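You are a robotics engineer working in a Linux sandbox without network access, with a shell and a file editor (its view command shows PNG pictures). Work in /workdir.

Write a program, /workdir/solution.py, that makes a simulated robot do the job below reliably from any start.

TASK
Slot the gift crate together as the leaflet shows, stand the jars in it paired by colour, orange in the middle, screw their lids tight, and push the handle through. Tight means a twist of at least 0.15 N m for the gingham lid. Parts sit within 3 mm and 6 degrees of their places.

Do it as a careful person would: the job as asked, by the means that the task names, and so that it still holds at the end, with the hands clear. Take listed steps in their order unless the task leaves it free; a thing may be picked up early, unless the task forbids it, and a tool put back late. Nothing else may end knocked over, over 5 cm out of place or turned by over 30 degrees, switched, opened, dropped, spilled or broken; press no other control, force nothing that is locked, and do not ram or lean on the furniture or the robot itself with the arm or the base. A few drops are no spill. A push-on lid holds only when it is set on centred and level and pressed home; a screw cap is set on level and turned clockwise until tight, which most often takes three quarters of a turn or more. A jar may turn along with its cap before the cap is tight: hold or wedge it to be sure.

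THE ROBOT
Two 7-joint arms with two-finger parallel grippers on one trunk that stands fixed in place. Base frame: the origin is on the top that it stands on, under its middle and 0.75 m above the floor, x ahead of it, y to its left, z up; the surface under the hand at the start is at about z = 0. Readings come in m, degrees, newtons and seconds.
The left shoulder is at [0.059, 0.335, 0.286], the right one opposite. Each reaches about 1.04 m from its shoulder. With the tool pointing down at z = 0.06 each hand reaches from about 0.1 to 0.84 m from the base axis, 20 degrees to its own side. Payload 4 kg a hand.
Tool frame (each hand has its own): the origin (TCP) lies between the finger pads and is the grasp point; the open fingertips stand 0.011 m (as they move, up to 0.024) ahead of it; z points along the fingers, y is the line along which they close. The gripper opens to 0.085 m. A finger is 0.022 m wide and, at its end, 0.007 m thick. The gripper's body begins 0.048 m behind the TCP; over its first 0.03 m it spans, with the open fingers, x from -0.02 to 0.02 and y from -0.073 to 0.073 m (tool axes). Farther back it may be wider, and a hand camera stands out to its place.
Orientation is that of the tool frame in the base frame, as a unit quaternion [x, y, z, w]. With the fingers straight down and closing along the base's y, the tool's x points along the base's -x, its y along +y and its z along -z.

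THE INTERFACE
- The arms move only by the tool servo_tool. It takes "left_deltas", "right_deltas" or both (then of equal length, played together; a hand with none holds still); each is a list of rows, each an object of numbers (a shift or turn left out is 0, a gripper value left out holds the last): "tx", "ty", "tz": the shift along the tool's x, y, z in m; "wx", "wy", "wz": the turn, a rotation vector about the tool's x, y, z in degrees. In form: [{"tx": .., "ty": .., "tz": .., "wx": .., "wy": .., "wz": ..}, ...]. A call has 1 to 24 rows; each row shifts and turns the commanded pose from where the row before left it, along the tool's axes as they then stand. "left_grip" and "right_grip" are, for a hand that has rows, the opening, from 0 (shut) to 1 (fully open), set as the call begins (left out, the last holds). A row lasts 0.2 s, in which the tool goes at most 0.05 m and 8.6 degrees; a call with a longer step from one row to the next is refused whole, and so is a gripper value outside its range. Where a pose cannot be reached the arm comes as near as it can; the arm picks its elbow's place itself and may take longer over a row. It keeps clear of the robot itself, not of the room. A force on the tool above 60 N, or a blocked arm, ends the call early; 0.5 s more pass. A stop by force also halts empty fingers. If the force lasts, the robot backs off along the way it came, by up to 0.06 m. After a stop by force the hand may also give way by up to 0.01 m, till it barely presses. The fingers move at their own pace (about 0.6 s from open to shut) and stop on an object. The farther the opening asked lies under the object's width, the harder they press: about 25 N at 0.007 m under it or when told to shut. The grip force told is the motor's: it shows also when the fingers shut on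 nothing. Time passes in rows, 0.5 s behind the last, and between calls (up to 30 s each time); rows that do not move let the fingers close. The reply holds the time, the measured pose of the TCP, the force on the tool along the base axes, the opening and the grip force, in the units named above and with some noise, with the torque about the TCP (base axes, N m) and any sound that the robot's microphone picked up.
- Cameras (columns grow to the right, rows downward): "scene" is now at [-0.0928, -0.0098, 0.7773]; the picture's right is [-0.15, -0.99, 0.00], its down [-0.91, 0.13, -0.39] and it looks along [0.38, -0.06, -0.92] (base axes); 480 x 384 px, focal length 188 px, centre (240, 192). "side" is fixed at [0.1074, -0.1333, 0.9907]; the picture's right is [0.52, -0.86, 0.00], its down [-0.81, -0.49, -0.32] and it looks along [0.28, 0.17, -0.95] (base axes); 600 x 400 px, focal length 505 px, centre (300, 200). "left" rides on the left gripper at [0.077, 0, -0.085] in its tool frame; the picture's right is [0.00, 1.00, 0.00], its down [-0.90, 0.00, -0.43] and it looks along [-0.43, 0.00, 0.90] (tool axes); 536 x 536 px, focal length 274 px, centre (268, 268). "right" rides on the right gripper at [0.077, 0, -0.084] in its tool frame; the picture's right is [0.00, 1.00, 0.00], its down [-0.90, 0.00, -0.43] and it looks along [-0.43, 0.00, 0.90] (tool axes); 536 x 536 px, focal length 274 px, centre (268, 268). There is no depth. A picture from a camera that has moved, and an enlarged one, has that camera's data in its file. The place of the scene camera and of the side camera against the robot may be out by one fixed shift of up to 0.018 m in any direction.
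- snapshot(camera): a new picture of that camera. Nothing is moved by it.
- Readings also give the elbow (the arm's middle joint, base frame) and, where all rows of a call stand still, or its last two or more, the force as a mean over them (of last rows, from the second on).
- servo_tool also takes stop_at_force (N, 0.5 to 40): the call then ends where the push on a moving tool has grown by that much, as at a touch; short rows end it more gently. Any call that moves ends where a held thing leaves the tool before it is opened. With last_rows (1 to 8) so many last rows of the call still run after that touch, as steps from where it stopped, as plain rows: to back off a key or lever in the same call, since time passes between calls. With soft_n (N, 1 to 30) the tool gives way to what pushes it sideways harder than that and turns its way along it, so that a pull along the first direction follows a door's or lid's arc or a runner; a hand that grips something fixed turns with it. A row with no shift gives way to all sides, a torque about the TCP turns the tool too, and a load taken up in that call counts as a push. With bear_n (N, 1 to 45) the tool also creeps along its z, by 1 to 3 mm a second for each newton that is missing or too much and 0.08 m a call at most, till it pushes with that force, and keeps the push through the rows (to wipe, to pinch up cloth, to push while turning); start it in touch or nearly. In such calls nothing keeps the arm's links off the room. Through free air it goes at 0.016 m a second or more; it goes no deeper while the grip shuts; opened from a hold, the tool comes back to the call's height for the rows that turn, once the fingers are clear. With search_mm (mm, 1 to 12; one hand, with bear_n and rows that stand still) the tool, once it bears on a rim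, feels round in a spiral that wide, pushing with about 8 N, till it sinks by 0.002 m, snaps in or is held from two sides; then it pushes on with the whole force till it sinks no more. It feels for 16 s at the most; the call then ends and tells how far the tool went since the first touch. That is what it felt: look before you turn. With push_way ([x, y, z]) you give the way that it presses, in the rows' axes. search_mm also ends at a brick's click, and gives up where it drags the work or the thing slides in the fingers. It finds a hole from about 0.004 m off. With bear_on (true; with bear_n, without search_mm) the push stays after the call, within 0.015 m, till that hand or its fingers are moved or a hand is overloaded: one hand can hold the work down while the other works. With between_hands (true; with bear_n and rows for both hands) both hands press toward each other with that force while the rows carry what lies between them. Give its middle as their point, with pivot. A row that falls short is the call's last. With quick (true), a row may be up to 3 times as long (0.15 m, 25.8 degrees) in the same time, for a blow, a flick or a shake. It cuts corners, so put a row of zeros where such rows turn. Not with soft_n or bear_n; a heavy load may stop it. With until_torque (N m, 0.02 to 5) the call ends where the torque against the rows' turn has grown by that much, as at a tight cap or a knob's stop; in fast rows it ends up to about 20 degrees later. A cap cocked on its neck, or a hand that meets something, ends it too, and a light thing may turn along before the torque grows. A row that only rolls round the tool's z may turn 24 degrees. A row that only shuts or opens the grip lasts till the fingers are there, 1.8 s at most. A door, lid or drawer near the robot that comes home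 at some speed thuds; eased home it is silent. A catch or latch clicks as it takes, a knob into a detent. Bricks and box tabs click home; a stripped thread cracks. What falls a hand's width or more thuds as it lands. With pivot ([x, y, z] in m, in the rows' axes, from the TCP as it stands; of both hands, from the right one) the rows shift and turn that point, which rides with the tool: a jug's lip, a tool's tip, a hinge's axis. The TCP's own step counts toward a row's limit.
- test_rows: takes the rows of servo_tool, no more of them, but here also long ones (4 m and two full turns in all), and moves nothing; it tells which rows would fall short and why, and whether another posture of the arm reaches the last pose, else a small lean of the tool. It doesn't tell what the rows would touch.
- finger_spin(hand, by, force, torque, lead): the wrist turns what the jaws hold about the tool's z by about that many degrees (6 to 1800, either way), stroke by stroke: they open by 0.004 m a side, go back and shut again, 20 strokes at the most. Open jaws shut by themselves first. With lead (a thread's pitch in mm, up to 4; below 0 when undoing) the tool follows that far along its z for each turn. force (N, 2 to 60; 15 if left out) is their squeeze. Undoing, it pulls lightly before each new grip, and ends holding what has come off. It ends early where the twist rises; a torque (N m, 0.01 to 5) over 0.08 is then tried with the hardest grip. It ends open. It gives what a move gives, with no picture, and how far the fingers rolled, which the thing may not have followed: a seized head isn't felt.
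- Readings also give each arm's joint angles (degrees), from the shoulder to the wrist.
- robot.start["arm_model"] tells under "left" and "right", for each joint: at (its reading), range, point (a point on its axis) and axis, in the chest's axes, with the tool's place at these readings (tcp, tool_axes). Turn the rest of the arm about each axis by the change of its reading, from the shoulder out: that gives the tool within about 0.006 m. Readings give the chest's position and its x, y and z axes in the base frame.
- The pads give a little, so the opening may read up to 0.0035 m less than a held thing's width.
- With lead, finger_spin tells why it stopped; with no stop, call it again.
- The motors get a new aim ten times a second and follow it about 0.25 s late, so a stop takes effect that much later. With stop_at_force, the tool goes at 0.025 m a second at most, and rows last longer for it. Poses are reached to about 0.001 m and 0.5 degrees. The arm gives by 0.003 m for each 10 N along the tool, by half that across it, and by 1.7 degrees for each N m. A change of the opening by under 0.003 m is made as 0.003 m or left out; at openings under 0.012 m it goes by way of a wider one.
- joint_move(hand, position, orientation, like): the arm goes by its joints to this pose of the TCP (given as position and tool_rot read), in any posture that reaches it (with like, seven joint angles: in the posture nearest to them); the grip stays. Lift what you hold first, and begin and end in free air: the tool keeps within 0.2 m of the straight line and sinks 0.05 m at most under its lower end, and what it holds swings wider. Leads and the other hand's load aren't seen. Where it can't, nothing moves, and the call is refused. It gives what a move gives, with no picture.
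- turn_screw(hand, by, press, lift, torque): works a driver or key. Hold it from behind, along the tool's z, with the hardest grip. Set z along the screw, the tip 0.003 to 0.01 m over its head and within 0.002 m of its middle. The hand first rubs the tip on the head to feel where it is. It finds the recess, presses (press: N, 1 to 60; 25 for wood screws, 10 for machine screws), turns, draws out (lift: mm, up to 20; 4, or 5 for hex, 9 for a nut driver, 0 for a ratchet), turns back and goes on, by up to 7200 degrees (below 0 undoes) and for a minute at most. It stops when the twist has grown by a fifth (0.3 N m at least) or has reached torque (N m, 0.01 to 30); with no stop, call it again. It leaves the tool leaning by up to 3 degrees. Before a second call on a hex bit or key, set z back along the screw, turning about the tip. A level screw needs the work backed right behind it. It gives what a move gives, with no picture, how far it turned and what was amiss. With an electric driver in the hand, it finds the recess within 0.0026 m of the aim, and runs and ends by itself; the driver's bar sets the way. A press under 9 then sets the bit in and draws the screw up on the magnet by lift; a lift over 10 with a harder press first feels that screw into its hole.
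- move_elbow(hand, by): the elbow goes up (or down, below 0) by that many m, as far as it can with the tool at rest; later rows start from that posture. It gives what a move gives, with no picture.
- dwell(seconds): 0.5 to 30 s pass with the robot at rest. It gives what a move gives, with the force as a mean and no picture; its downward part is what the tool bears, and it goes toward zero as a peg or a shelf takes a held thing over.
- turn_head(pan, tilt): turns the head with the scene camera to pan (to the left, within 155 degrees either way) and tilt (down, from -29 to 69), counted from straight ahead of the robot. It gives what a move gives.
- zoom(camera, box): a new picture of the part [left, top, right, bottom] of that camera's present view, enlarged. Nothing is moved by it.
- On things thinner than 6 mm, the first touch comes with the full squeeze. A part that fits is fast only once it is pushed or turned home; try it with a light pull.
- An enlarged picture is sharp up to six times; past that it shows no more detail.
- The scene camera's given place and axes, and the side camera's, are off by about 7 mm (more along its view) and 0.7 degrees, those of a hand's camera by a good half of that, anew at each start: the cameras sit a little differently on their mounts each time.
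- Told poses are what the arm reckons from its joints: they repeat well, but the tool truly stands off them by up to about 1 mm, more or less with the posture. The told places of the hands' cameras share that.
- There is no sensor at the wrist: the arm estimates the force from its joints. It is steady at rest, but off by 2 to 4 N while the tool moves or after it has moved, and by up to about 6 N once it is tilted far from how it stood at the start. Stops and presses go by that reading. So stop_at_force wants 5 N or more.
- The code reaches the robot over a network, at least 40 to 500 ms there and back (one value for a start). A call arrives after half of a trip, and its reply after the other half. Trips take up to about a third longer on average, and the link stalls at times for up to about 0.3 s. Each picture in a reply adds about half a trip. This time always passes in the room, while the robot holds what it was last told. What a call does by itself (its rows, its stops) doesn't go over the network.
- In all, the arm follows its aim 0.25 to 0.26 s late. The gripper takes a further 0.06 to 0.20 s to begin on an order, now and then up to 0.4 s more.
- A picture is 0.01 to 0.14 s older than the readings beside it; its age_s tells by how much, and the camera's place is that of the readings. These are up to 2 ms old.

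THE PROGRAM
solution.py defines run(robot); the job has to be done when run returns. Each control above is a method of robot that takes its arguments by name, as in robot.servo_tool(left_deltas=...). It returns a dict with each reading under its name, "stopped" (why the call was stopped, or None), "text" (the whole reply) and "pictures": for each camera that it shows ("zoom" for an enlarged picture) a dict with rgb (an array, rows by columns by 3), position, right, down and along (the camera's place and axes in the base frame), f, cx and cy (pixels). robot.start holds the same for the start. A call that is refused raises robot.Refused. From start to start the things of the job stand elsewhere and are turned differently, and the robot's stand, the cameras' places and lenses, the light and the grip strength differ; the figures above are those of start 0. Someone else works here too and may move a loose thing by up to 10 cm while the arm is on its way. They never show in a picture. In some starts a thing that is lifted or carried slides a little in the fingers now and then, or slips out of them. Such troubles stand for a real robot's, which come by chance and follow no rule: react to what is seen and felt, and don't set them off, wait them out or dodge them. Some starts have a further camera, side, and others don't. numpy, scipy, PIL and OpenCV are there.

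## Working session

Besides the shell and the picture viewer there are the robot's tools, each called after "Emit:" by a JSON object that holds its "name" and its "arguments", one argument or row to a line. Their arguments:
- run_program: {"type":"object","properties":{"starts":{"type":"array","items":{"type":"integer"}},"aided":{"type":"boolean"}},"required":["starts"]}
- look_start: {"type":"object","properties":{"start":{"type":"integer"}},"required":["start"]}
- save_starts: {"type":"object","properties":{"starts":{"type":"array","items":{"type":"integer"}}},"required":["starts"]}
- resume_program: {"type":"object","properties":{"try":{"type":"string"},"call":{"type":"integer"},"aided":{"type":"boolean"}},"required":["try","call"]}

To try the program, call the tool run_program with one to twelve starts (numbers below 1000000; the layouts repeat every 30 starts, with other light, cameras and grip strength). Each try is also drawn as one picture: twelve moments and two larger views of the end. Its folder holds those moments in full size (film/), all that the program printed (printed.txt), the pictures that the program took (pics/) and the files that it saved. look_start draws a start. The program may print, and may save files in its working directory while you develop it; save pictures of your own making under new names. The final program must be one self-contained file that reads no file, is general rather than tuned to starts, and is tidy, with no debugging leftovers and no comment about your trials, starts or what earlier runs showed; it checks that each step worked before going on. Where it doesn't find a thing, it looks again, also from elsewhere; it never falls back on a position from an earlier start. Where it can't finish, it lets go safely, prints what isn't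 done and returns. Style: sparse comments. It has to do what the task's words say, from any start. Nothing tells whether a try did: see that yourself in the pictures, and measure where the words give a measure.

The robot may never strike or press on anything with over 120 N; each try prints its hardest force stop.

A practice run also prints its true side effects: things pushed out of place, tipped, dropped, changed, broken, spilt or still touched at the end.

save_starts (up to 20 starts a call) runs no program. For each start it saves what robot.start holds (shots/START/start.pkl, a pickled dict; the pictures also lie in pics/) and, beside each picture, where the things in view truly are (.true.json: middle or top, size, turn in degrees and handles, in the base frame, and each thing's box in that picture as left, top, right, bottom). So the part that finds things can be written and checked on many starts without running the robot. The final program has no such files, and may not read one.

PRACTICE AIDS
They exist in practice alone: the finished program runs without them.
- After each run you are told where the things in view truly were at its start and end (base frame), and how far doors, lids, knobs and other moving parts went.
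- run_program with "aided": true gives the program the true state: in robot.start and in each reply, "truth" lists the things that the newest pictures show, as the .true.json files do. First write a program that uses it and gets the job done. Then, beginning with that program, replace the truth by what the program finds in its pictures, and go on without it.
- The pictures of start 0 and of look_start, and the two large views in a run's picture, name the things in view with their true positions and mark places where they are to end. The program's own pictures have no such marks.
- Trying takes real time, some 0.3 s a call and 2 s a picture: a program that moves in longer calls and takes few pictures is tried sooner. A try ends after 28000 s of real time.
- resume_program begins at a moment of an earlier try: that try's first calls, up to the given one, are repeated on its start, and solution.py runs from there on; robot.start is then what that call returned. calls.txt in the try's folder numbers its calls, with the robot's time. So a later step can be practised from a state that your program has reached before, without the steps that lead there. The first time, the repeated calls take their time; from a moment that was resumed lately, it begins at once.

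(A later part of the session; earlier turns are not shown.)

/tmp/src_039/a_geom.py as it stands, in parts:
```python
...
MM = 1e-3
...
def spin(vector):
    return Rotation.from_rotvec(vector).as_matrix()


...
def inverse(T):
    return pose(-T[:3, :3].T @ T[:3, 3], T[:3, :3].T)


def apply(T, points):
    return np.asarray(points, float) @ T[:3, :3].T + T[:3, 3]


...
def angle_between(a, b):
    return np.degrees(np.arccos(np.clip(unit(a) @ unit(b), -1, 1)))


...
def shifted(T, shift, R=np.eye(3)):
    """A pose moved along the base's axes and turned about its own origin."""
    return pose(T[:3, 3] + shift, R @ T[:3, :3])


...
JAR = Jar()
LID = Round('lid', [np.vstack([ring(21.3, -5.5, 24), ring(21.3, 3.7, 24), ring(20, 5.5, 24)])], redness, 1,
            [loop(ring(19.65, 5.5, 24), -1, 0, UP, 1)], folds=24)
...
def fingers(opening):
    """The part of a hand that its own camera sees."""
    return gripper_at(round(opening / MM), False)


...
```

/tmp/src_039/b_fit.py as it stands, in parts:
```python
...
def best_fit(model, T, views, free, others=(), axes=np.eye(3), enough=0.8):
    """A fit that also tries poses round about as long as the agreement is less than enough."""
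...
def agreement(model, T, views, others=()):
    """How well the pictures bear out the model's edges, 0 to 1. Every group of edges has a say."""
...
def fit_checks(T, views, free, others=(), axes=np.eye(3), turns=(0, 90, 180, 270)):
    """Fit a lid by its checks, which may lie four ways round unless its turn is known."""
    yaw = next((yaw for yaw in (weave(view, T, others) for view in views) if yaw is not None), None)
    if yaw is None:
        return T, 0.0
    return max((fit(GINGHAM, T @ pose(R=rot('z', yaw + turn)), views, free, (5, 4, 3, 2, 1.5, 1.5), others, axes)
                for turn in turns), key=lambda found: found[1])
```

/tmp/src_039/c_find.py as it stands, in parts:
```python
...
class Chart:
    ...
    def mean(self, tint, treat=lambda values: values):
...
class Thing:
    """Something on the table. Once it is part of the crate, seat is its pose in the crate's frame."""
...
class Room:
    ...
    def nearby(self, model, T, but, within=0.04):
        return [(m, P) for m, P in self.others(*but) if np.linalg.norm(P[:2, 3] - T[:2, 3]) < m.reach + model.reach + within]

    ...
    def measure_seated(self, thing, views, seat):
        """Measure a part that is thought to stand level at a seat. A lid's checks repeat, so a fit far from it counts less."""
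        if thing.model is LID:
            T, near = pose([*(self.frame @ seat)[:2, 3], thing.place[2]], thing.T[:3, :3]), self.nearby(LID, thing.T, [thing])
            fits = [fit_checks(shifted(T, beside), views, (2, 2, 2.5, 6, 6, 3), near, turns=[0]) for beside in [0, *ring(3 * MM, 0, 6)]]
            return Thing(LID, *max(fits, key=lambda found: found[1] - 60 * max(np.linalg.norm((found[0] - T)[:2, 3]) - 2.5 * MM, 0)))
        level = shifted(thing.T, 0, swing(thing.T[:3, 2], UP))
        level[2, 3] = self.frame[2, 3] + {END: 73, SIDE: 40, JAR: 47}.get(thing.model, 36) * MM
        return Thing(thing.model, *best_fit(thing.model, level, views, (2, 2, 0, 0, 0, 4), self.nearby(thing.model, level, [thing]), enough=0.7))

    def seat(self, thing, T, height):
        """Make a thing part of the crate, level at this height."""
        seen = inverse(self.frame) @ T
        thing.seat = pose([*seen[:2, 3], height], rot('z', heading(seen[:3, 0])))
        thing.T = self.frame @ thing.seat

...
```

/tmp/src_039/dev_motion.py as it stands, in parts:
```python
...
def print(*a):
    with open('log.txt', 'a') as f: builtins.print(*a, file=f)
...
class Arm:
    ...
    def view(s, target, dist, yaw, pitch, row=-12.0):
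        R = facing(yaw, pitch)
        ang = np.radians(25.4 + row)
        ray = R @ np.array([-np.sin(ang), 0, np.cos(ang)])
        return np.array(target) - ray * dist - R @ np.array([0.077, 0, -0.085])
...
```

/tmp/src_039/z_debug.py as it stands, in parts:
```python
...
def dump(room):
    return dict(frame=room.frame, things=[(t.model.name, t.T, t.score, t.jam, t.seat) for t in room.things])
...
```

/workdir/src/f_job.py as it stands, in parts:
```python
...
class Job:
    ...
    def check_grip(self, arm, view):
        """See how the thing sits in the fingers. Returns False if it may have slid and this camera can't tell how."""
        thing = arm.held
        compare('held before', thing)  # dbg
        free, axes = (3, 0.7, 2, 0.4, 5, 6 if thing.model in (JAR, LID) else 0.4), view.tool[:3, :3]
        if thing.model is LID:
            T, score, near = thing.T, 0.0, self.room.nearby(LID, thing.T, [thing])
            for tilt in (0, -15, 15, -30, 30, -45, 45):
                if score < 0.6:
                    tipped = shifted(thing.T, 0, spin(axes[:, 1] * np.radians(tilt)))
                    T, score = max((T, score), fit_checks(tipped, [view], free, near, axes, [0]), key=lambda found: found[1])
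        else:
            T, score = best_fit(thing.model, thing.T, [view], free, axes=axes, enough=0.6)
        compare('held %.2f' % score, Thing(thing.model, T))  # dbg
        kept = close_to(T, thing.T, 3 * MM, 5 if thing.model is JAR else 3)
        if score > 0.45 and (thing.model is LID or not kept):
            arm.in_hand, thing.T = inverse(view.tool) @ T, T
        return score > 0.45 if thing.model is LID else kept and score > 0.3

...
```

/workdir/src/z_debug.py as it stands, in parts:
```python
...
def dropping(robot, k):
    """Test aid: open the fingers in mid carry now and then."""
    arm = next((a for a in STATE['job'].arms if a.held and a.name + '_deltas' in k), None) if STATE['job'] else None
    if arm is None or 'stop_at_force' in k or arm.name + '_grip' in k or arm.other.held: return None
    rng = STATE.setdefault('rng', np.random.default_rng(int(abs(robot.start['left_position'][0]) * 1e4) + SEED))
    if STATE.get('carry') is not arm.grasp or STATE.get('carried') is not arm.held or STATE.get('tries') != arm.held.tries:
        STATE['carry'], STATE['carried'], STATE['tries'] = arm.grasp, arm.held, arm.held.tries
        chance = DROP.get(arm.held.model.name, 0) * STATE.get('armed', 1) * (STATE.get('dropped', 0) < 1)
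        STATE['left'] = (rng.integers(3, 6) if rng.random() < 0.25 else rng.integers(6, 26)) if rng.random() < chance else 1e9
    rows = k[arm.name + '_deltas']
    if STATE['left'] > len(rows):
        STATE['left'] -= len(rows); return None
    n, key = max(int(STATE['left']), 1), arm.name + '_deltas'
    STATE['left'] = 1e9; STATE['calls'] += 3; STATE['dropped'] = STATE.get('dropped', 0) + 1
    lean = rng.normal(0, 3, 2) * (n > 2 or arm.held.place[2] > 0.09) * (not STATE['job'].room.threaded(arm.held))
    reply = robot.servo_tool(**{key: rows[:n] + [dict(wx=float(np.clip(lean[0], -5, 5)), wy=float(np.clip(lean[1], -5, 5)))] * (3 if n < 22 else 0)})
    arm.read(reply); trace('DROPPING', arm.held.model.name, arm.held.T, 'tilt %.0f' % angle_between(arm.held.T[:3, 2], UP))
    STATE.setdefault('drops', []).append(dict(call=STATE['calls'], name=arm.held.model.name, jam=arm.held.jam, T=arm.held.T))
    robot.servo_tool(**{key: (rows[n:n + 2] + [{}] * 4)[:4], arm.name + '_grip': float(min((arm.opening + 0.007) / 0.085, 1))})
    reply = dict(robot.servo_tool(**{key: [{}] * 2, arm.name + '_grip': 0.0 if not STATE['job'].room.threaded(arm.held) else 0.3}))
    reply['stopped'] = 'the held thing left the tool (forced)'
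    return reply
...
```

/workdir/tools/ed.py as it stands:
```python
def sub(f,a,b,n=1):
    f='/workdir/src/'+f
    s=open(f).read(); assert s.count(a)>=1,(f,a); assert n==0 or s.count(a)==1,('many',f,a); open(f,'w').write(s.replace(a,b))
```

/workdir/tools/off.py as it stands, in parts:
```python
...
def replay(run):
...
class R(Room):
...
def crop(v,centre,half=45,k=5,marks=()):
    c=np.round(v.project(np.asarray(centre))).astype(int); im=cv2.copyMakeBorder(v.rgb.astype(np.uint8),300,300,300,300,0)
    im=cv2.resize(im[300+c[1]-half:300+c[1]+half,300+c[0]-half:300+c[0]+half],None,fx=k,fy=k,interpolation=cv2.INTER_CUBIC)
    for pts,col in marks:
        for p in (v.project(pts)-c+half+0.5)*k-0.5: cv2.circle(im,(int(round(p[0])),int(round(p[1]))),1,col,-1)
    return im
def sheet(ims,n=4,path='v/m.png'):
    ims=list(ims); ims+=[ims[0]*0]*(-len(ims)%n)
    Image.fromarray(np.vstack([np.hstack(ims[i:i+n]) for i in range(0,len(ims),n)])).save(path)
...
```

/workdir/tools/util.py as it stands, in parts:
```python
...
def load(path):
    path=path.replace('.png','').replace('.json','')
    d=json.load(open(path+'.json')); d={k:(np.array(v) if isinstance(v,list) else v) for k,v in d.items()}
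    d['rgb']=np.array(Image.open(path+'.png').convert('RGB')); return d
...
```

```bash
cd /workdir && cat > tools/t3.py <<'EOF'
from off import *
import sys,glob
np.set_printoptions(precision=1,suppress=True)
res=[]
for run in sorted(glob.glob('runs/0[34][09]_start1[3-6]*'))[int(sys.argv[1])::2]:
    vs=replay(run)
    for v in vs:
        if not v.info['held'] or v.info['held'][0]!='lid': continue
        T0=v.tool@v.info['held'][1]; axes=v.tool[:3,:3]; free=(3,0.7,2,0.4,5,6)
        room=R(v.info['things']); near=[(m,T) for m,T in room.nearby(LID,T0,[]) if np.linalg.norm(T[:3,3]-T0[:3,3])>0.012 or m is not LID]
        Tc=shifted(T0,-axes[:,1]*v.info['held'][1][1,3])
        out=[]; t=time.time()
        for dx in (0,-4,4):
            for turn in (0,90,180,270):
                T,s=fit_checks(shifted(Tc,axes[:,0]*dx*MM),[v],free,near,axes,[turn])
                out.append((s,agreement(LID,T,[v],near),dx,turn,(inverse(v.tool)@T)[:3,3]/MM))
        res.append((run[-3:],v.call,v.info['held'][1][:3,3]/MM,out,time.time()-t))
pickle.dump(res,open('/tmp/held%s.pkl'%sys.argv[1],'wb'))
EOF
export OMP_NUM_THREADS=1; (python3 tools/t3.py 0 & python3 tools/t3.py 1; wait) 2>&1 | tail; python3 - <<'EOF'
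import pickle,numpy as np
np.set_printoptions(precision=1,suppress=True)
res=sum((pickle.load(open(f'/tmp/held{k}.pkl','rb')) for k in (0,1)),[])
print(len(res),np.mean([r[4] for r in res]))
right=[];wrong=[]
for s,c,h,out,_ in res:
    b=max(out,key=lambda o:o[0]+o[1]/2)
    right.append((b[0],b[1]))
    w=[o for o in out if np.linalg.norm(o[4]-b[4])>2]
    if w: w=max(w,key=lambda o:o[0]+o[1]/2); wrong.append((w[0],w[1]))
    if np.linalg.norm(b[4]-out[0][4])>1.5: print(s,c,h,'first %.2f/%.2f'%out[0][:2],out[0][4],'best %.2f/%.2f'%b[:2],b[2:])
right=np.array(right);wrong=np.array(wrong)
np.set_printoptions(precision=2)
for n,a in(('right',right),('wrong',wrong)): print(n,np.percentile(a[:,0],[1,5,25,50,75,95,99,100]),np.percentile(a[:,0]+a[:,1]/2,[1,5,25,50,75,95,99,100]))
print('y',np.percentile([max(r[3],key=lambda o:o[0]+o[1]/2)[4][1] for r in res],[1,5,50,95,99]))
print('x',np.percentile([max(r[3],key=lambda o:o[0]+o[1]/2)[4][0] for r in res],[0,1,5,50,95,99,100]))
print('z',np.percentile([max(r[3],key=lambda o:o[0]+o[1]/2)[4][2] for r in res],[0,1,5,25,50,95,99,100]))
EOF
```

```text
Traceback (most recent call last):
  File "/workdir/tools/t3.py", line 6, in <module>
    vs=replay(run)
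  File "/workdir/tools/off.py", line 16, in replay
    d=pickle.load(open(run+'/looks.pkl','rb')); mounts={}
                  ~~~~^^^^^^^^^^^^^^^^^^^^^^^
FileNotFoundError: [Errno 2] No such file or directory: 'runs/030_start13/looks.pkl'Traceback (most recent call last):
  File "<stdin>", line 3, in <module>
  File "<stdin>", line 3, in <genexpr>
FileNotFoundError: [Errno 2] No such file or directory: '/tmp/held0.pkl'
```

```bash
cd /workdir && sed -i "s#sorted(glob.glob('runs/0\[34\]\[09\]_start1\[3-6\]\*'))#sorted(glob.glob('runs/039_*')+glob.glob('runs/040_*'))#" tools/t3.py; export OMP_NUM_THREADS=1; (python3 tools/t3.py 0 & python3 tools/t3.py 1; wait) 2>&1 | tail; cat > /tmp/an.py <<'EOF'
import pickle,numpy as np
np.set_printoptions(precision=1,suppress=True)
res=sum((pickle.load(open(f'/tmp/held{k}.pkl','rb')) for k in (0,1)),[])
print(len(res),np.mean([r[4] for r in res]))
right=[];wrong=[]
for s,c,h,out,_ in res:
    b=max(out,key=lambda o:o[0]+o[1]/2)
    right.append((b[0],b[1]))
    w=[o for o in out if np.linalg.norm(o[4]-b[4])>2]
    if w: w=max(w,key=lambda o:o[0]+o[1]/2); wrong.append((w[0],w[1]))
    if np.linalg.norm(b[4]-out[0][4])>1.5 and s not in ('146','163'): print(s,c,h,'first %.2f/%.2f'%out[0][:2],out[0][4],'best %.2f/%.2f'%b[:2],b[2:])
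right=np.array(right);wrong=np.array(wrong)
np.set_printoptions(precision=2)
for n,a in(('right',right),('wrong',wrong)): print(n,np.percentile(a[:,0],[1,5,25,50,75,95,99,100]),np.percentile(a[:,0]+a[:,1]/2,[1,5,25,50,75,95,99,100]))
print('y',np.percentile([max(r[3],key=lambda o:o[0]+o[1]/2)[4][1] for r in res],[1,5,50,95,99]))
print('x',np.percentile([max(r[3],key=lambda o:o[0]+o[1]/2)[4][0] for r in res],[0,1,5,50,95,99,100]))
print('z',np.percentile([max(r[3],key=lambda o:o[0]+o[1]/2)[4][2] for r in res],[0,1,5,25,50,95,99,100]))
EOF
python3 /tmp/an.py
```

```text
806 0.7624742523316415
138 508 [-0.3  0.6 21.8] first 0.65/0.22 [-0.3  0.6 21.8] best 0.71/0.14 (4, 180, array([ 3.8, -1.6, 21.5]))
162 884 [-10.2   0.3  19.5] first 0.59/0.11 [-5.7  1.8 16.9] best 0.82/0.47 (-4, 0, array([-10.8,   0.3,  14.1]))
137 527 [-0.9  0.3 22.7] first 0.54/0.22 [-0.9  0.3 22.8] best 0.60/0.13 (4, 180, array([ 3.1, -1.8, 22.3]))
155 758 [ 8.9 -0.  19.6] first 0.00/0.51 [ 8.9  0.  19.6] best 0.36/0.09 (4, 270, array([13.8, -0.1, 19. ]))
155 760 [ 8.9 -0.  19.6] first 0.00/0.63 [ 8.9  0.  19.6] best 0.32/0.06 (4, 180, array([12.9,  0.2, 19.6]))
right [0.   0.62 0.76 0.82 0.86 0.9  0.93 0.95] [0.03 0.77 0.97 1.04 1.13 1.22 1.28 1.3 ]
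wrong [0.   0.45 0.54 0.59 0.63 0.68 0.71 0.81] [0.02 0.49 0.59 0.65 0.69 0.76 0.82 1.07]
y [-0.54 -0.48  0.14  0.47  0.67]
x [-12.72 -12.   -10.91  -0.1   10.51  11.19  13.82]
z [10.21 11.1  17.41 20.71 22.35 24.45 24.7  25.11]
```

```bash
cd /workdir && cat > tools/e1.py <<'EOF'
from ed import sub
sub('f_job.py', """        free, axes = (3, 0.7, 2, 0.4, 5, 6 if thing.model in (JAR, LID) else 0.4), view.tool[:3, :3]
        if thing.model is LID:
            T, score, near = thing.T, 0.0, self.room.nearby(LID, thing.T, [thing])
            for tilt in (0, -15, 15, -30, 30, -45, 45):
                if score < 0.6:
                    tipped = shifted(thing.T, 0, spin(axes[:, 1] * np.radians(tilt)))
                    T, score = max((T, score), fit_checks(tipped, [view], free, near, axes, [0]), key=lambda found: found[1])
        else:
            T, score = best_fit(thing.model, thing.T, [view], free, axes=axes, enough=0.6)
""", """        if thing.model is LID:
            T, score = self.room.measure_held(thing, view)
        else:
            free = (3, 0.7, 2, 0.4, 5, 6 if thing.model is JAR else 0.4)
            T, score = best_fit(thing.model, thing.T, [view], free, axes=view.tool[:3, :3], enough=0.6)
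""")
sub('c_find.py', """    def seat(self, thing, T, height):
""", """    def measure_held(self, lid, view):
        \"\"\"Measure a lid that may have tipped or slid in the fingers. Its outline and their middle tell which check is which.\"\"\"
        axes, near, best = view.tool[:3, :3], self.nearby(LID, lid.T, [lid]), (0.0, lid.T, 0.0)

        def off_centre(T):
            return apply(inverse(view.tool), T[:3, 3])[1]

        for tilt, slide in product((0, -15, 15, -30, 30, -45, 45), (0, -4 * MM, 4 * MM)):
            start = shifted(lid.T, axes @ [slide, -off_centre(lid.T), 0], spin(axes[:, 1] * np.radians(tilt)))
            T, score = fit_checks(start, [view], (3, 0.7, 2, 0.4, 5, 6), near, axes)
            merit = score + agreement(LID, T, [view], near) / 2 - 0.1 * max(abs(off_centre(T)) / MM - 0.5, 0)
            best = max(best, (merit, T, score), key=lambda found: found[0])
            if best[0] > 0.85:
                break
        return best[1:]

    def seat(self, thing, T, height):
""")
sub('c_find.py', """            return Thing(LID, *max(fits, key=lambda found: found[1] - 60 * max(np.linalg.norm((found[0] - T)[:2, 3]) - 2.5 * MM, 0)))
""", """            return Thing(LID, *max(fits, key=lambda found: found[1] + agreement(LID, found[0], views, near) / 2
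                                   - 60 * max(np.linalg.norm((found[0] - T)[:2, 3]) - 2.5 * MM, 0)))
""")
EOF
cd tools && python3 e1.py && cd .. && python3 tools/build.py dev && cat > tools/t3.py <<'EOF'
from off import *
import sys,glob
np.set_printoptions(precision=1,suppress=True)
ts=[]
for run in sorted(glob.glob('runs/039_*')+glob.glob('runs/040_*'))[int(sys.argv[1])::2]:
    vs=replay(run)
    for v,nx in zip(vs,vs[1:]):
        if not v.info['held'] or v.info['held'][0]!='lid': continue
        T0=v.tool@v.info['held'][1]
        room=R(v.info['things']); lid=min((t for t in room.things if t.model is LID),key=lambda t:np.linalg.norm(t.place-T0[:3,3])); lid.T=T0
        t=time.time(); T,s=room.measure_held(lid,v); ts.append(time.time()-t)
        h=(inverse(v.tool)@T)[:3,3]/MM
        old=nx.info['held'][1][:3,3]/MM if nx.info['held'] and nx.info['arm']==v.info['arm'] else None
        if old is not None and np.linalg.norm(old-h)>1.5 and run[-3:] not in('146',): print(run[-3:],v.call,'was',v.info['held'][1][:3,3]/MM,'old',old,'new %.2f'%s,h,'tilt %.0f'%angle_between(T[:3,2],T0[:3,2]))
print(np.percentile(ts,[50,90,100]))
EOF
export OMP_NUM_THREADS=1; (python3 tools/t3.py 0 > /tmp/a0 & python3 tools/t3.py 1 >/tmp/a1; wait) 2>&1 | tail; cat /tmp/a0 /tmp/a1 | head -60
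```

```text
2664 lines
138 701 was [ 8.6 -0.  19.6] old [ 8.6 -0.  19.6] new 0.31 [ 5.3 -0.5 19.5] tilt 12
142 794 was [ 8.4 -0.  19.4] old [ 8.4 -0.  19.4] new 0.33 [12.4 -0.1 19.1] tilt 12
144 581 was [ 8.4 -0.  19.5] old [ 8.4 -0.  19.5] new 0.29 [ 5.1 -0.1 18.9] tilt 12
144 737 was [ 8.5  0.  19.1] old [ 8.5  0.  19.1] new 0.29 [ 5.   0.3 19.6] tilt 13
[0.2 0.3 2.8]
155 758 was [ 8.9 -0.  19.6] old [ 8.9 -0.  19.6] new 0.34 [ 5.4 -0.6 20.3] tilt 11
163 957 was [-0.9  0.  22.4] old [ 0.5  0.9 20.3] new 0.79 [-1.4  0.2 19.2] tilt 2
163 959 was [ 0.5  0.9 20.3] old [ 1.   0.9 19.4] new 0.67 [-1.3  0.2 19.1] tilt 1
163 961 was [ 1.   0.9 19.4] old [ 1.5  1.  19.1] new 0.63 [-0.8  0.2 18.6] tilt 5
163 963 was [ 1.5  1.  19.1] old [ 1.3  1.  19.4] new 0.66 [-1.2  0.2 18.9] tilt 0
163 966 was [ 1.3  1.  19.4] old [ 1.8  1.  18.4] new 0.60 [-1.1  0.3 18.8] tilt 3
163 978 was [ 1.9  1.  18.2] old [ 1.2  1.1 15.8] new 0.70 [-1.5  0.3 16.1] tilt 1
163 980 was [ 1.2  1.1 15.8] old [ 1.2  1.1 15.8] new 0.67 [-1.2  0.2 11.8] tilt 1
163 982 was [ 1.2  1.1 15.8] old [ 1.5  1.  11.6] new 0.70 [-1.4  0.2 12. ] tilt 1
163 984 was [ 1.5  1.  11.6] old [ 1.9  1.  11.1] new 0.61 [-1.2  0.2 11.8] tilt 0
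163 987 was [ 1.9  1.  11.1] old [ 1.9  1.  11. ] new 0.58 [-0.9  0.2 11.3] tilt 1
163 993 was [ 1.9  1.  11. ] old [ 1.8  1.  10.9] new 0.61 [-1.   0.2 11.3] tilt 1
163 1009 was [ 1.8  1.  10.9] old [ 1.5  0.9 11.1] new 0.62 [-0.3 -0.  10.2] tilt 1
163 1029 was [ 1.5  0.9 11.1] old [ 1.5  0.9 11.1] new 0.61 [-0.8  0.2 11.2] tilt 0
[0.2 0.2 2.9]
```

```bash
cd /workdir && awk '/=== step 9/,/=== step 11/' runs/040_start155/log.txt | cut -c1-150 | grep -v "held before\|crate 0" | head -60;  awk '/=== step 15/,/=== step 16/' runs/040_start144/log.txt | cut -c1-150 | grep -v "held before\|crate 0\|stroke\|twist" | head -14
```

```text
307 548 === step 9 apricot jar real 605
335 595 found jar ((apricot [ 0.437 -0.33   0.035] 0.84 0) (apricot [ 0.513 -0.25   0.035] 0.83 0) (apricot [ 0.317 -0.052  0.032] 0.43 9))
335 595 stock ((handle None [ 0.516 -0.     0.023] 0.91) (jar grape [ 0.513 -0.329  0.035] 0.91) (jar grape [ 0.437 -0.169  0.035] 0.88) (lid None [ 0
335 595 plan direct jar 1.848 right [  0.437   -0.3297   0.0748 -90.1221   0.       0.    ] 0.05
338 627 TROUBLE the apricot jar is not where it was
357 661 found jar ((apricot [ 0.51  -0.253  0.035] 0.59 180))
357 661 stock ((handle None [ 0.516 -0.     0.023] 0.91) (jar grape [ 0.513 -0.33   0.035] 0.82) (jar grape [ 0.437 -0.169  0.035] 0.88) (lid None [ 0
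357 661 plan direct jar 1.848 right [  0.437   -0.3299   0.0748 -90.2059   0.       0.    ] 0.05
360 691 seen jar [ 437.3 -329.8   35. ] y0.18 tilt 0.0
360 691 plan direct jar 1.848 right [  0.4373  -0.3298   0.0748 -89.8202   0.      -0.    ] 0.05
363 695 seen jar [ 437.2 -329.5   35. ] y0.07 tilt 0.0
363 695 plan direct jar 1.848 right [  0.4372  -0.3295   0.0748 -89.9264   0.      -0.    ] 0.05
367 701 grip jar 0.036 0.036
371 708 held 0.83 jar [369.   -0.9 139.2] y0.65 tilt 1.5
373 709 held 0.84 jar [368.8  -1.1 109.6] y-1.10 tilt 0.9
375 714   .. stopped in row 16 (right hand): the force on the tool changed by as much as was asked; the commanded  
375 714 lowered 0.1842
375 714 lowered jar [369.3  -0.2  47.2] y-0.40 tilt 0.2
379 718 placed 0.80 jar [370.2   0.2  47. ] y-0.31 tilt 0.0
379 718 === step 10 apricot jar real 1054
379 718 plan handed jar 14.59 right [   0.5102   -0.2525    0.0602 -270.5351    0.        0.    ] 0.058
382 723 seen jar [ 513.9 -250.1   23.8] y179.79 tilt 177.8
382 723 plan handed jar 14.61 right [   0.5132   -0.2494    0.0489 -270.2297   -1.5982   -1.456 ] 0.058
385 727 seen jar [ 513.6 -249.5   22.3] y179.69 tilt 178.7
385 727 plan handed jar 14.6 right [   0.513    -0.2495    0.0475 -270.3107    0.0774   -1.3237] 0.058
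389 734 grip jar 0.0444 0.044
395 744 meeting [   0.42     -0.0325    0.28   -150.       90.        0.    ] [  0.419    0.0321   0.2802   0.0015 -89.979    0.123 ] [ -6.8  44.5  -6
397 749 offered 0.55 jar [419.2  -4.7 280.3] y-19.09 tilt 102.7
397 749 moved by (0.002997 12.99) [-44.1  53.3 -39.  119.6 -62.3  67.3 175. ]
399 753 offered 0.48 jar [418.2  -6.  278.7] y-18.81 tilt 98.5
399 753 moved by (0.002314 6.832) [-55.9 116.3 -93.  118.5  22.   30.5 175.3]
402 760 grip jar 0 0.036
404 762 TROUBLE the jar was not gripped
412 785 meeting [ 0.4201 -0.0338  0.2795 27.1    83.6585  0.3754] [  0.4176   0.034    0.2805 270.0309 -83.7638  -0.0067] [-46.7  90.1 -93.4 121.6  29
414 790 offered 0.62 jar [422.7   2.1 272.1] y-153.83 tilt 67.3
414 790 moved by (0.01 18.98) [-36.8  42.  -27.5 119.7 -65.6  74.2  43. ]
416 794 offered 0.53 jar [423.2   5.4 272.9] y-153.97 tilt 68.6
416 794 moved by (0.003462 2.009) [-17.7  30.8 -16.6 105.3 -58.7  77.7 -49. ]
419 801 grip jar 0 0.036
421 804 TROUBLE the jar was not gripped
427 820 held 0.36 jar [ 379.3 -226.5  199.9] y-42.12 tilt 145.3
448 864 stock ((handle None [ 0.516 -0.     0.023] 0.91) (jar grape [ 0.513 -0.329  0.035] 0.88) (jar grape [ 0.437 -0.169  0.035] 0.88) (lid None [ 0
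448 864 plan handed jar 14.59 right [  0.4671  -0.256    0.0582 -59.3575  -0.0326   0.0137] 0.058
452 873 seen jar [ 471.  -260.8   35. ] y73.35 tilt 0.0
452 873 plan direct jar 3.113 right [  0.471   -0.2608   0.0748 -61.6457   0.       0.    ] 0.05
455 880 seen jar [ 470.8 -260.6   35. ] y73.84 tilt 0.0
455 880 plan direct jar 3.113 right [  0.4708  -0.2606   0.0748 -61.1621  -0.       0.    ] 0.05
459 887 grip jar 0.036 0.036
463 893 held 0.91 jar [313.6  -0.2 139.7] y87.51 tilt 1.3
465 895 held 0.92 jar [312.7  -0.5 110. ] y89.03 tilt 1.2
467 900   .. stopped in row 16 (right hand): the force on the tool changed by as much as was asked; the commanded  
467 900 lowered 0.09179
467 900 lowered jar [312.8  -0.7  47.1] y89.82 tilt 0.2
471 904 placed 0.81 jar [312.8  -0.1  47. ] y89.11 tilt 0.0
471 904 === step 11 grape jar real 1206
566 933 === step 15 apricot lid real 1003
566 933 plan moved lid 27.54 right [   0.1636   -0.3289    0.026  -164.3725  -10.2365   36.5953] 0.056
570 943 seen lid [ 159.6 -330.1    5.5] y165.82 tilt 0.0
570 943 plan moved lid 27.54 right [   0.1646   -0.3287    0.026  -164.1755  -10.3623   36.5599] 0.056
573 950 seen lid [ 159.3 -330.3    5.5] y165.88 tilt 0.0
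573 950 plan moved lid 27.54 right [   0.1643   -0.3289    0.026  -164.1216  -10.3967   36.5501] 0.056
577 957 grip lid 0.0423 0.042
583 967 held 0.24 lid [ 389.4 -225.8  218.7] y161.32 tilt 23.9
585 972   .. stopped in row 8 (right hand): the force on the tool changed by as much as was asked; the commanded   
587 976   .. out of reach  (right hand out of reach, approached as far as the arm can: row 8 (row 8: joint 6 at its end (1 is at the shoulder); short 
587 976 TROUBLE the right arm was stopped: out of reach
589 977   .. out of reach  (right hand out of reach, approached as far as the arm can: row 1 (row 1: joint 6 at its end (1 is at the shoulder); short 
590 978   .. out of reach  (right hand out of reach, approached as far as the arm can: row 1 (row 1: joint 6 at its end (1 is at the shoulder); short 
591 979   .. out of reach  (right hand out of reach, approached as far as the arm can: row 1 (row 1: joint 6 at its end (1 is at the shoulder); short 
```

```bash
cd /workdir && grep -m3 "stock\|calibr" runs/040_start155/log.txt | cut -c1-900; cat > tools/t3.py <<'EOF'
from off import *
np.set_printoptions(precision=2,suppress=True)
run='runs/040_start155'
vs=replay(run)
print([(n,m.gain) for n,m in {v.info['arm']:v.mount for v in vs}.items()])
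ims=[]
for c in (338,360,363,382,385,452):
    v=[v for v in vs if v.call==c][0]
    ims.append(crop(v,[0.475,-0.29,0.035],130,2))
sheet(ims,3)
EOF
python3 tools/t3.py; sed -n '/def guesses(self, model, lying/,/def nearby/p;/def measure(/,/def measure_seated/p;/def settle/,/def rummage/p;/def share/,/^def distinct/p' src/c_find.py; sed -n '/^class Jar/,/^JAR/p' src/a_geom.py; grep -n "def jam\|JAMS\|def .*ness\|def shade\|def colour" -A4 src/a_geom.py | head -70
```

```text
16 29 calibrated left 0.9282 [0.3416 0.0011 0.0148] [-0.0019  0.0023 -0.0052]
39 68 calibrated right 0.9193 [ 0.3404 -0.0001  0.0147] [0.0006 0.0005 0.0034]
49 85 stock ((end None [0.349 0.221 0.072] 0.9) (end None [0.293 0.221 0.072] 0.85) (side None [0.516 0.272 0.028] 0.9) (side None [0.464 0.272 0.028] 0.84) (handle None [ 0.516 -0.     0.023] 0.91) (long divider None [0.409 0.271 0.024] 0.91) (short divider None [ 0.455 -0.07   0.024] 0.92) (short divider None [0.419 0.122 0.024] 0.91) (jar grape [ 0.513 -0.33   0.035] 0.85) (jar cherry [ 0.437 -0.25   0.035] 0.85) (jar apricot [ 0.437 -0.33   0.035] 0.84) (jar grape [ 0.437 -0.17   0.035] 0.82) (jar apricot [ 0.514 -0.25   0.035] 0.82) (jar cherry [ 0.514 -0.189  0.035] 0.81) (lid None [ 0.276 -0.142  0.014] 0.92) (lid None [ 0.353 -0.343  0.014] 0.92) (lid None [ 0.361 -0.17   0.015] 0.88) (lid None [ 0.238 -0.336  0.011] 0.87) (lid None [ 0.19  -0.251  0.006] 0.8) (lid None [ 0.373 -0.242  0.014] 0.71))
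[('left', array([0.78, 0.86, 1.  ], dtype=float32)), ('right', array([0.73, 0.84, 1.  ], dtype=float32))]
    def guesses(self, model, lying, whole, views, centre, half, known):
        """Poses worth testing; each entry lists the turns that one place may have."""
        def chart(height, cell=1.5 * MM):
            return Chart(views, centre, half, lambda points: self.floor(points) + height, cell, () if whole else known)

        def at(place, height, yaws, R=np.eye(3)):
            return [pose([*place[:2], self.floor(place) + height], rot('z', yaw) @ R) for yaw in yaws]

        def patches(chart, tint, radius, count):
            return chart.peaks(cv2.GaussianBlur(chart.mean(tint), (0, 0), radius / chart.cell), 0.018, count)

        def bars(height, length, width, count, R, under=0.0):
            return [[shifted(at(place, height - under, [yaw], R)[0], rot('z', yaw)[:, 0] * slide * MM) for slide in slides]
                    for place, yaw in chart(height).rectangles(length, width, count * (2 - whole), whole)]

        many, slides = 12 if np.prod(half) > 0.03 else 5, [0] if whole else range(-18, 19, 6)
        if model is JAR:
            tops = chart(47.4 * MM)
            return [at(p, 26 * MM, range(0, 90, 10)) for p in tops.peaks(tops.discs(16.4 * MM), 0.018, many + 2)]
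        if model is LID:
            return [at(p, 5.5 * MM, [0]) for p in patches(chart(8 * MM, 2 * MM), reddish, 0.011, 2 * many)]
        if model is HANDLE:
            return bars((14 * MM, 6 * MM)[lying], HANDLE.height, 12 * MM, many // 2, rot('y', 90))
        if model is END and not lying:
            return [at(p, 63 * MM, range(0, 180, 8)) for z in (0.118, 0.09)
                    for p in patches(chart(z, 2 * MM), GREEN, 0.006, many // 2)]
        if model is END:
            return [[T @ pose([0, 0, 0.014]) for T in at(p, 4 * MM, range(0, 360, 8), rot('x', 90))]
                    for p in patches(chart(8 * MM, 3 * MM), GREEN, 0.03, 3)]
        if lying:
            return [[T @ pose(R=rot('y', turn)) for T in poses] for turn in (0, 180)
                    for poses in bars(8 * MM, model.length, model.height, many // 2, rot('x', 90), 4 * MM)]
        return bars(model.height, model.length, 8 * MM, many, np.eye(3), model.height / 2)

    def nearby(self, model, T, but, within=0.04):
    def measure(self, model, T, views, but=(), enough=0.0, count=4):
        """Fit a model near a pose, on the views that show it best."""
        views, near = best_views(views, apply(T, model.corners[::3]), count), self.nearby(model, T, but)
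        thing = Thing(model, *best_fit(looks_of(model, T, views), T, views, (4.5, 4.5, 4.5, 8, 8, 8), near, T[:3, :3], enough))
        if looks_of(model, T, views) is LID and thing.score > 0.25:
            thing.T, thing.score = fit_checks(thing.T, views, (3, 3, 4, 10, 10, 3), near)
        if model is HANDLE:
            thing.T = x_up(thing.T)
        else:
            self.settle(thing, views, near)
        self.judge(thing, views)
        return thing

    def measure_seated(self, thing, views, seat):
    def settle(self, thing, views, near):
        """Rest a thing level on what is under it, if the pictures agree."""
        k = np.argmax(np.abs(thing.T[2, :3]))
        axis = thing.T[:3, k] * np.sign(thing.T[2, k])
        z = MAT * (self.beyond_tray(thing.place) < 0) + BASE.thickness * self.over_base(thing) + np.ptp(thing.model.corners[:, k]) / 2
        if abs(thing.place[2] - z) < 0.008 and angle_between(axis, UP) < 10 and thing.score > 0.4:
            level = shifted(lowered(thing.T, z, views), 0, swing(axis, UP))
            model = GINGHAM if looks_of(thing.model, level, views) is LID else looks_of(thing.model, level, views)
            T, score = max((fit(model, shifted(level, beside), views, (3, 3, 0, 0, 0, 6), (3, 2, 1.5, 1.5), near)
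                            for beside in [0, *ring(2.5 * MM, 0, 4 * (model is JAR))]), key=lambda found: found[1])
            if score > thing.score - (0.1 if isinstance(model, Plate) else 0.25):
                thing.T, thing.score = T, max(score, thing.score)

    def search(self, model, views, count, centre=None, half=None, but=(), thorough=True):
        """Look for so many more things of this kind than the room holds. Returns the best fits, with some doubtful ones."""
        centre, half = (self.centre, self.half) if centre is None else (centre, np.array([half, half]))
        known = [thing for thing in self.things if thing not in but]
        tried = []
        for lying, whole in ((0, True), (1, True), (0, False), (1, False))[:{JAR: 1, LID: 1, END: 2}.get(model, 2 + 2 * thorough)]:
            fresh = []
            for poses in self.guesses(model, lying, whole, views, centre, half, known + distinct(tried, known, 0.7, count) + self.fixtures[2:]):
                guess = Thing(model, poses[0])
                if not any(guess.overlaps(thing) for thing in known if thing.model is not BASE):
                    if len(poses) > 1:
                        best = best_views(views, apply(guess.T, model.corners[::3]), 3)
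                        guess.T = max(poses, key=lambda T: fit(model, T, best, (4, 4, 1, 1, 1, 3), reach=(4,))[1])
                    fresh.append(self.measure(model, guess.T, views, but))
            tried += [thing if thing.score > 0.72 else self.measure(model, thing.T, views, but, 0.72)
                      for thing in distinct(fresh, known, 0.25, count + 1)]
            if len(distinct(tried, known, 0.7, count)) == count:
                break
        LOG.extend((model.name, 0, t.place.round(3), round(t.score, 2), t.jam, t.T) for t in tried)  # dbg
        return distinct(tried, known, 0.3, count + 2)

    def rummage(self, model, views, centre, half=0.2):
    def share(self, tint, points, views):
        values = [(sample(view.layer(tint), view.project(points[seen])).mean(), seen.mean() * view.sharpness(points[0]) ** 2)
                  for view in views for seen in [view.sees(points)] if seen.any()]
        return np.average([v for v, _ in values], weights=[w for _, w in values]) if values else 0.0

    def judge(self, thing, views):
        """Mark down a fit whose colours are wrong or that stands where nothing can."""
        if self.leaflet and self.leaflet.model.distance(apply(inverse(self.leaflet.T), thing.place[None]))[0] < 0:
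            thing.score = 0.0
        length = np.diag(np.ptp(thing.model.corners, axis=0))[2 * (thing.model is HANDLE)]
        spine = apply(thing.T, np.outer(np.linspace(-0.46, 0.46, 16), length))
        if self.beyond_tray(thing.place) > 0.04 and thing.place[2] < 0.08:
            plain = spine if isinstance(thing.model, Plate) else ring(0.035, 0, 16) + thing.place * [1, 1, 0.3]
            thing.score *= np.clip(3.7 - 4 * self.share(VIVID, plain, views), 0, 1)
        if thing.model is JAR:
            top = apply(thing.T, np.vstack([ring(r, 0.022 if thing.T[2, 2] > 0.7 else -0.015, 8) for r in (0.006, 0.012)]))
            shares = {jam: self.share(mask, top, views) for jam, mask in JAMS.items()}
            thing.jam = max(shares, key=shares.get)
            thing.score *= min(1, shares[thing.jam] / 0.3)
        elif thing.model is END:
            thing.score *= min(1, self.share(GREEN, apply(thing.T, box((-0.02, 0, 0.02), (0,), (-0.03, 0, 0.03))), views) / 0.6)
        elif looks_of(thing.model, thing.T, views) is HOLLOW:
            inside = apply(thing.T, ring(0.008, 0, 12))
            thing.score *= min(1.2 - self.share(chequered, inside, views), 1.25 * self.share(reddish, inside, views), 1)
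        elif thing.model is not LID:
            thing.score *= np.clip(1.2 - 2.5 * self.share(FELT, spine, views), 0, 1)


def looks_of(model, T, views):
    """The model to fit. A lid whose top is turned away is known by its mouth."""
    return HOLLOW if model is LID and max(unit(view.eye - T[:3, 3]) @ T[:3, 2] for view in views) < 0.55 else model


def distinct(things, known, least, most):
class Jar(Round):
    """Clear glass. From above it shows by the top of the jam, from elsewhere also by the jam's outline and the labels."""

    def __init__(self):
        neck, shoulder, foot = ring(16.55, 21.4, 24), rounded_square(20.5, 7, 10), rounded_square(20.5, 7, -21.5)
        body = np.vstack([rounded_square(22, 7.5, z, 16) for z in (-26, 11)] + [ring(18, 16, 16)])
        super().__init__('jar', [body, np.vstack([ring(18, 16, 16), ring(18, 26, 16)])], shade, 0,
                         [loop(neck, 0, 0, UP), loop(shoulder, 0, 1, UP), loop(foot, 0, 3, -UP)], folds=4)
        self.jam = np.vstack([neck, shoulder, foot]) * MM
        self.collar = Solid([np.vstack([ring(18.5, 14, 16), ring(18.5, 20, 16)]) * MM])
        label = box((22,), (-12, 12), (-8, 4))[[0, 1, 3, 2]]
        self.labels = np.vstack([loop(label @ R.T, 0, 2, R[:, 0]) for R in self.turns])

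    def lines(self, view, T, eye):
        rows = self.showing(self.marks, eye)
        if unit(eye)[2] > 0:
            rows = rows[~self.collar.hides(rows[:, :3], eye, 0)]
        if unit(eye)[2] > 0.6:
            return rows
        a, b = self.silhouette(view, T, self.jam)
        real = (a[:, 2] > 15) == (b[:, 2] > 15)
        return np.vstack([rows, self.showing(self.labels, eye), stubs(a[real], b[real], 0, 5)])


def shade(rgb):
    lab = cv2.cvtColor(cv2.GaussianBlur(rgb, (0, 0), 0.6) / 255, cv2.COLOR_RGB2Lab)
    return lab * np.float32([1.0, 1.3, 1.3])


def doubled(lab):
    """Edge strength as a vector at twice the angle of the step, so that both senses add up."""
    gx, gy = cv2.Sobel(lab, -1, 0, 1, scale=0.25), cv2.Sobel(lab, -1, 1, 0, scale=0.25)
    xx, yy, xy = (cv2.transform(p, np.ones((1, 3))) for p in (gx * gx, gy * gy, gx * gy))
    return np.dstack([xx - yy, 2 * xy]) / (xx + yy + 30)[..., None]


def redness(rgb):
    r, g, b = cv2.split(cv2.GaussianBlur(rgb, (0, 0), 0.6))
    return 0.15 * np.maximum((r - g) - 1.2 * np.abs(g - b), -20)


def rosiness(rgb):
    """Red against white, with faint detail lifted, as under a glare."""
    r, g, _ = cv2.split(cv2.GaussianBlur(rgb, (0, 0), 0.6))
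    rosy = 45 * (r - g) / (r + g + 20)
    detail = rosy - cv2.GaussianBlur(rosy, (0, 0), 3)
    return rosy + detail * np.clip(4 / (cv2.GaussianBlur(np.abs(detail), (0, 0), 2) + 0.01) - 1, 0, 8)


def reddish(rgb):
    return cv2.morphologyEx(np.clip(redness(rgb), 0, 1), cv2.MORPH_CLOSE, np.ones((5, 5)))


def chequered(rgb):
    green = rgb[..., 1]
    return cv2.GaussianBlur(np.abs(green - cv2.GaussianBlur(green, (0, 0), 2)), (0, 0), 1.5) > 7


def hue_mask(low, high, saturation, value=(0.1, 2.0)):
    def mask(rgb):
        h, s, v = cv2.split(cv2.cvtColor(cv2.GaussianBlur(rgb, (0, 0), 0.8) / 255, cv2.COLOR_RGB2HSV))
        return ((h - low) % 360 <= high - low) & (s >= saturation[0]) & (s < saturation[1]) & (v > value[0]) & (v < value[1])
    return mask


GREEN, BLUE, FELT = hue_mask(65, 165, (0.1, 0.55)), hue_mask(175, 240, (0.1, 0.7)), hue_mask(175, 240, (0.2, 0.7))
WHITE, VIVID = hue_mask(0, 360, (0, 0.17), (0.45, 2.0)), hue_mask(0, 360, (0.6, 2))
JAMS = {'cherry': hue_mask(-20, 12, (0.5, 2)), 'apricot': hue_mask(14, 45, (0.35, 2)), 'grape': hue_mask(245, 320, (0.3, 2))}

END = Plate('end', [panel(-20, 20, 0, 11, bottom=1.5), panel(-70, 70, 11, 30),
                    *both_sides(panel(60.5, 70, 30, 49, top=1.5)),
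                    [(-51.5, 30), (51.5, 30), (51.5, 49), (17.3, 104), (-17.3, 104), (-51.5, 49)],
                    [(-17.3, 104), (17.3, 104), (16, 118.7), (11, 124.2), (4, 126), (-4, 126), (-11, 124.2), (-16, 118.7)]],
            hole=(111, 6.5))
SIDE = Plate('side', [panel(-98, 98, 19, 38), panel(-79.5, 79.5, 0, 19, bottom=1.5),
                      *both_sides(panel(88.5, 98, 0, 19, bottom=1.5))])
LONG = Plate('long divider', [panel(-79, 79, 0, 15), panel(-23.5, 23.5, 15, 30, top=1.5),
                              *both_sides(panel(32.5, 79, 15, 30, top=1.5))])
SHORT = Plate('short divider', [panel(-51, 51, 15, 30), *both_sides(panel(4.5, 51, 0, 15, bottom=1.5))])
BASE = Plate('base', [panel(-79.5, 79.5, -70, 70), *both_sides(panel(88.5, 100, -70, 70)),
                      *both_sides(panel(79.5, 88.5, 20.5, 70)), *both_sides(panel(79.5, 88.5, -70, -20.5))], 12.0)

JAR = Jar()
163:def extrude(polygon, thickness):
164-    return np.array([(x, y, z) for y in (-thickness / 2, thickness / 2) for x, z in polygon], float)
165-
166-
167-def box(x, y, z):
--
195:    def __init__(self, name, polygons, thickness=8.0, hole=None):
196-        every = np.vstack(polygons)
197-        centre = (every.min(0) + every.max(0)) / 2
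198-        polygons = [(np.array(p, float) - centre) * MM for p in polygons]
199-        self.name, self.thickness, self.tint = name, thickness * MM, shade
--
325:def shade(rgb):
326-    lab = cv2.cvtColor(cv2.GaussianBlur(rgb, (0, 0), 0.6) / 255, cv2.COLOR_RGB2Lab)
327-    return lab * np.float32([1.0, 1.3, 1.3])
328-
329-
--
337:def redness(rgb):
338-    r, g, b = cv2.split(cv2.GaussianBlur(rgb, (0, 0), 0.6))
339-    return 0.15 * np.maximum((r - g) - 1.2 * np.abs(g - b), -20)
340-
341-
342:def rosiness(rgb):
343-    """Red against white, with faint detail lifted, as under a glare."""
344-    r, g, _ = cv2.split(cv2.GaussianBlur(rgb, (0, 0), 0.6))
345-    rosy = 45 * (r - g) / (r + g + 20)
346-    detail = rosy - cv2.GaussianBlur(rosy, (0, 0), 3)
--
368:JAMS = {'cherry': hue_mask(-20, 12, (0.5, 2)), 'apricot': hue_mask(14, 45, (0.35, 2)), 'grape': hue_mask(245, 320, (0.3, 2))}
369-
370-END = Plate('end', [panel(-20, 20, 0, 11, bottom=1.5), panel(-70, 70, 11, 30),
371-                    *both_sides(panel(60.5, 70, 30, 49, top=1.5)),
372-                    [(-51.5, 30), (51.5, 30), (51.5, 49), (17.3, 104), (-17.3, 104), (-51.5, 49)],
```

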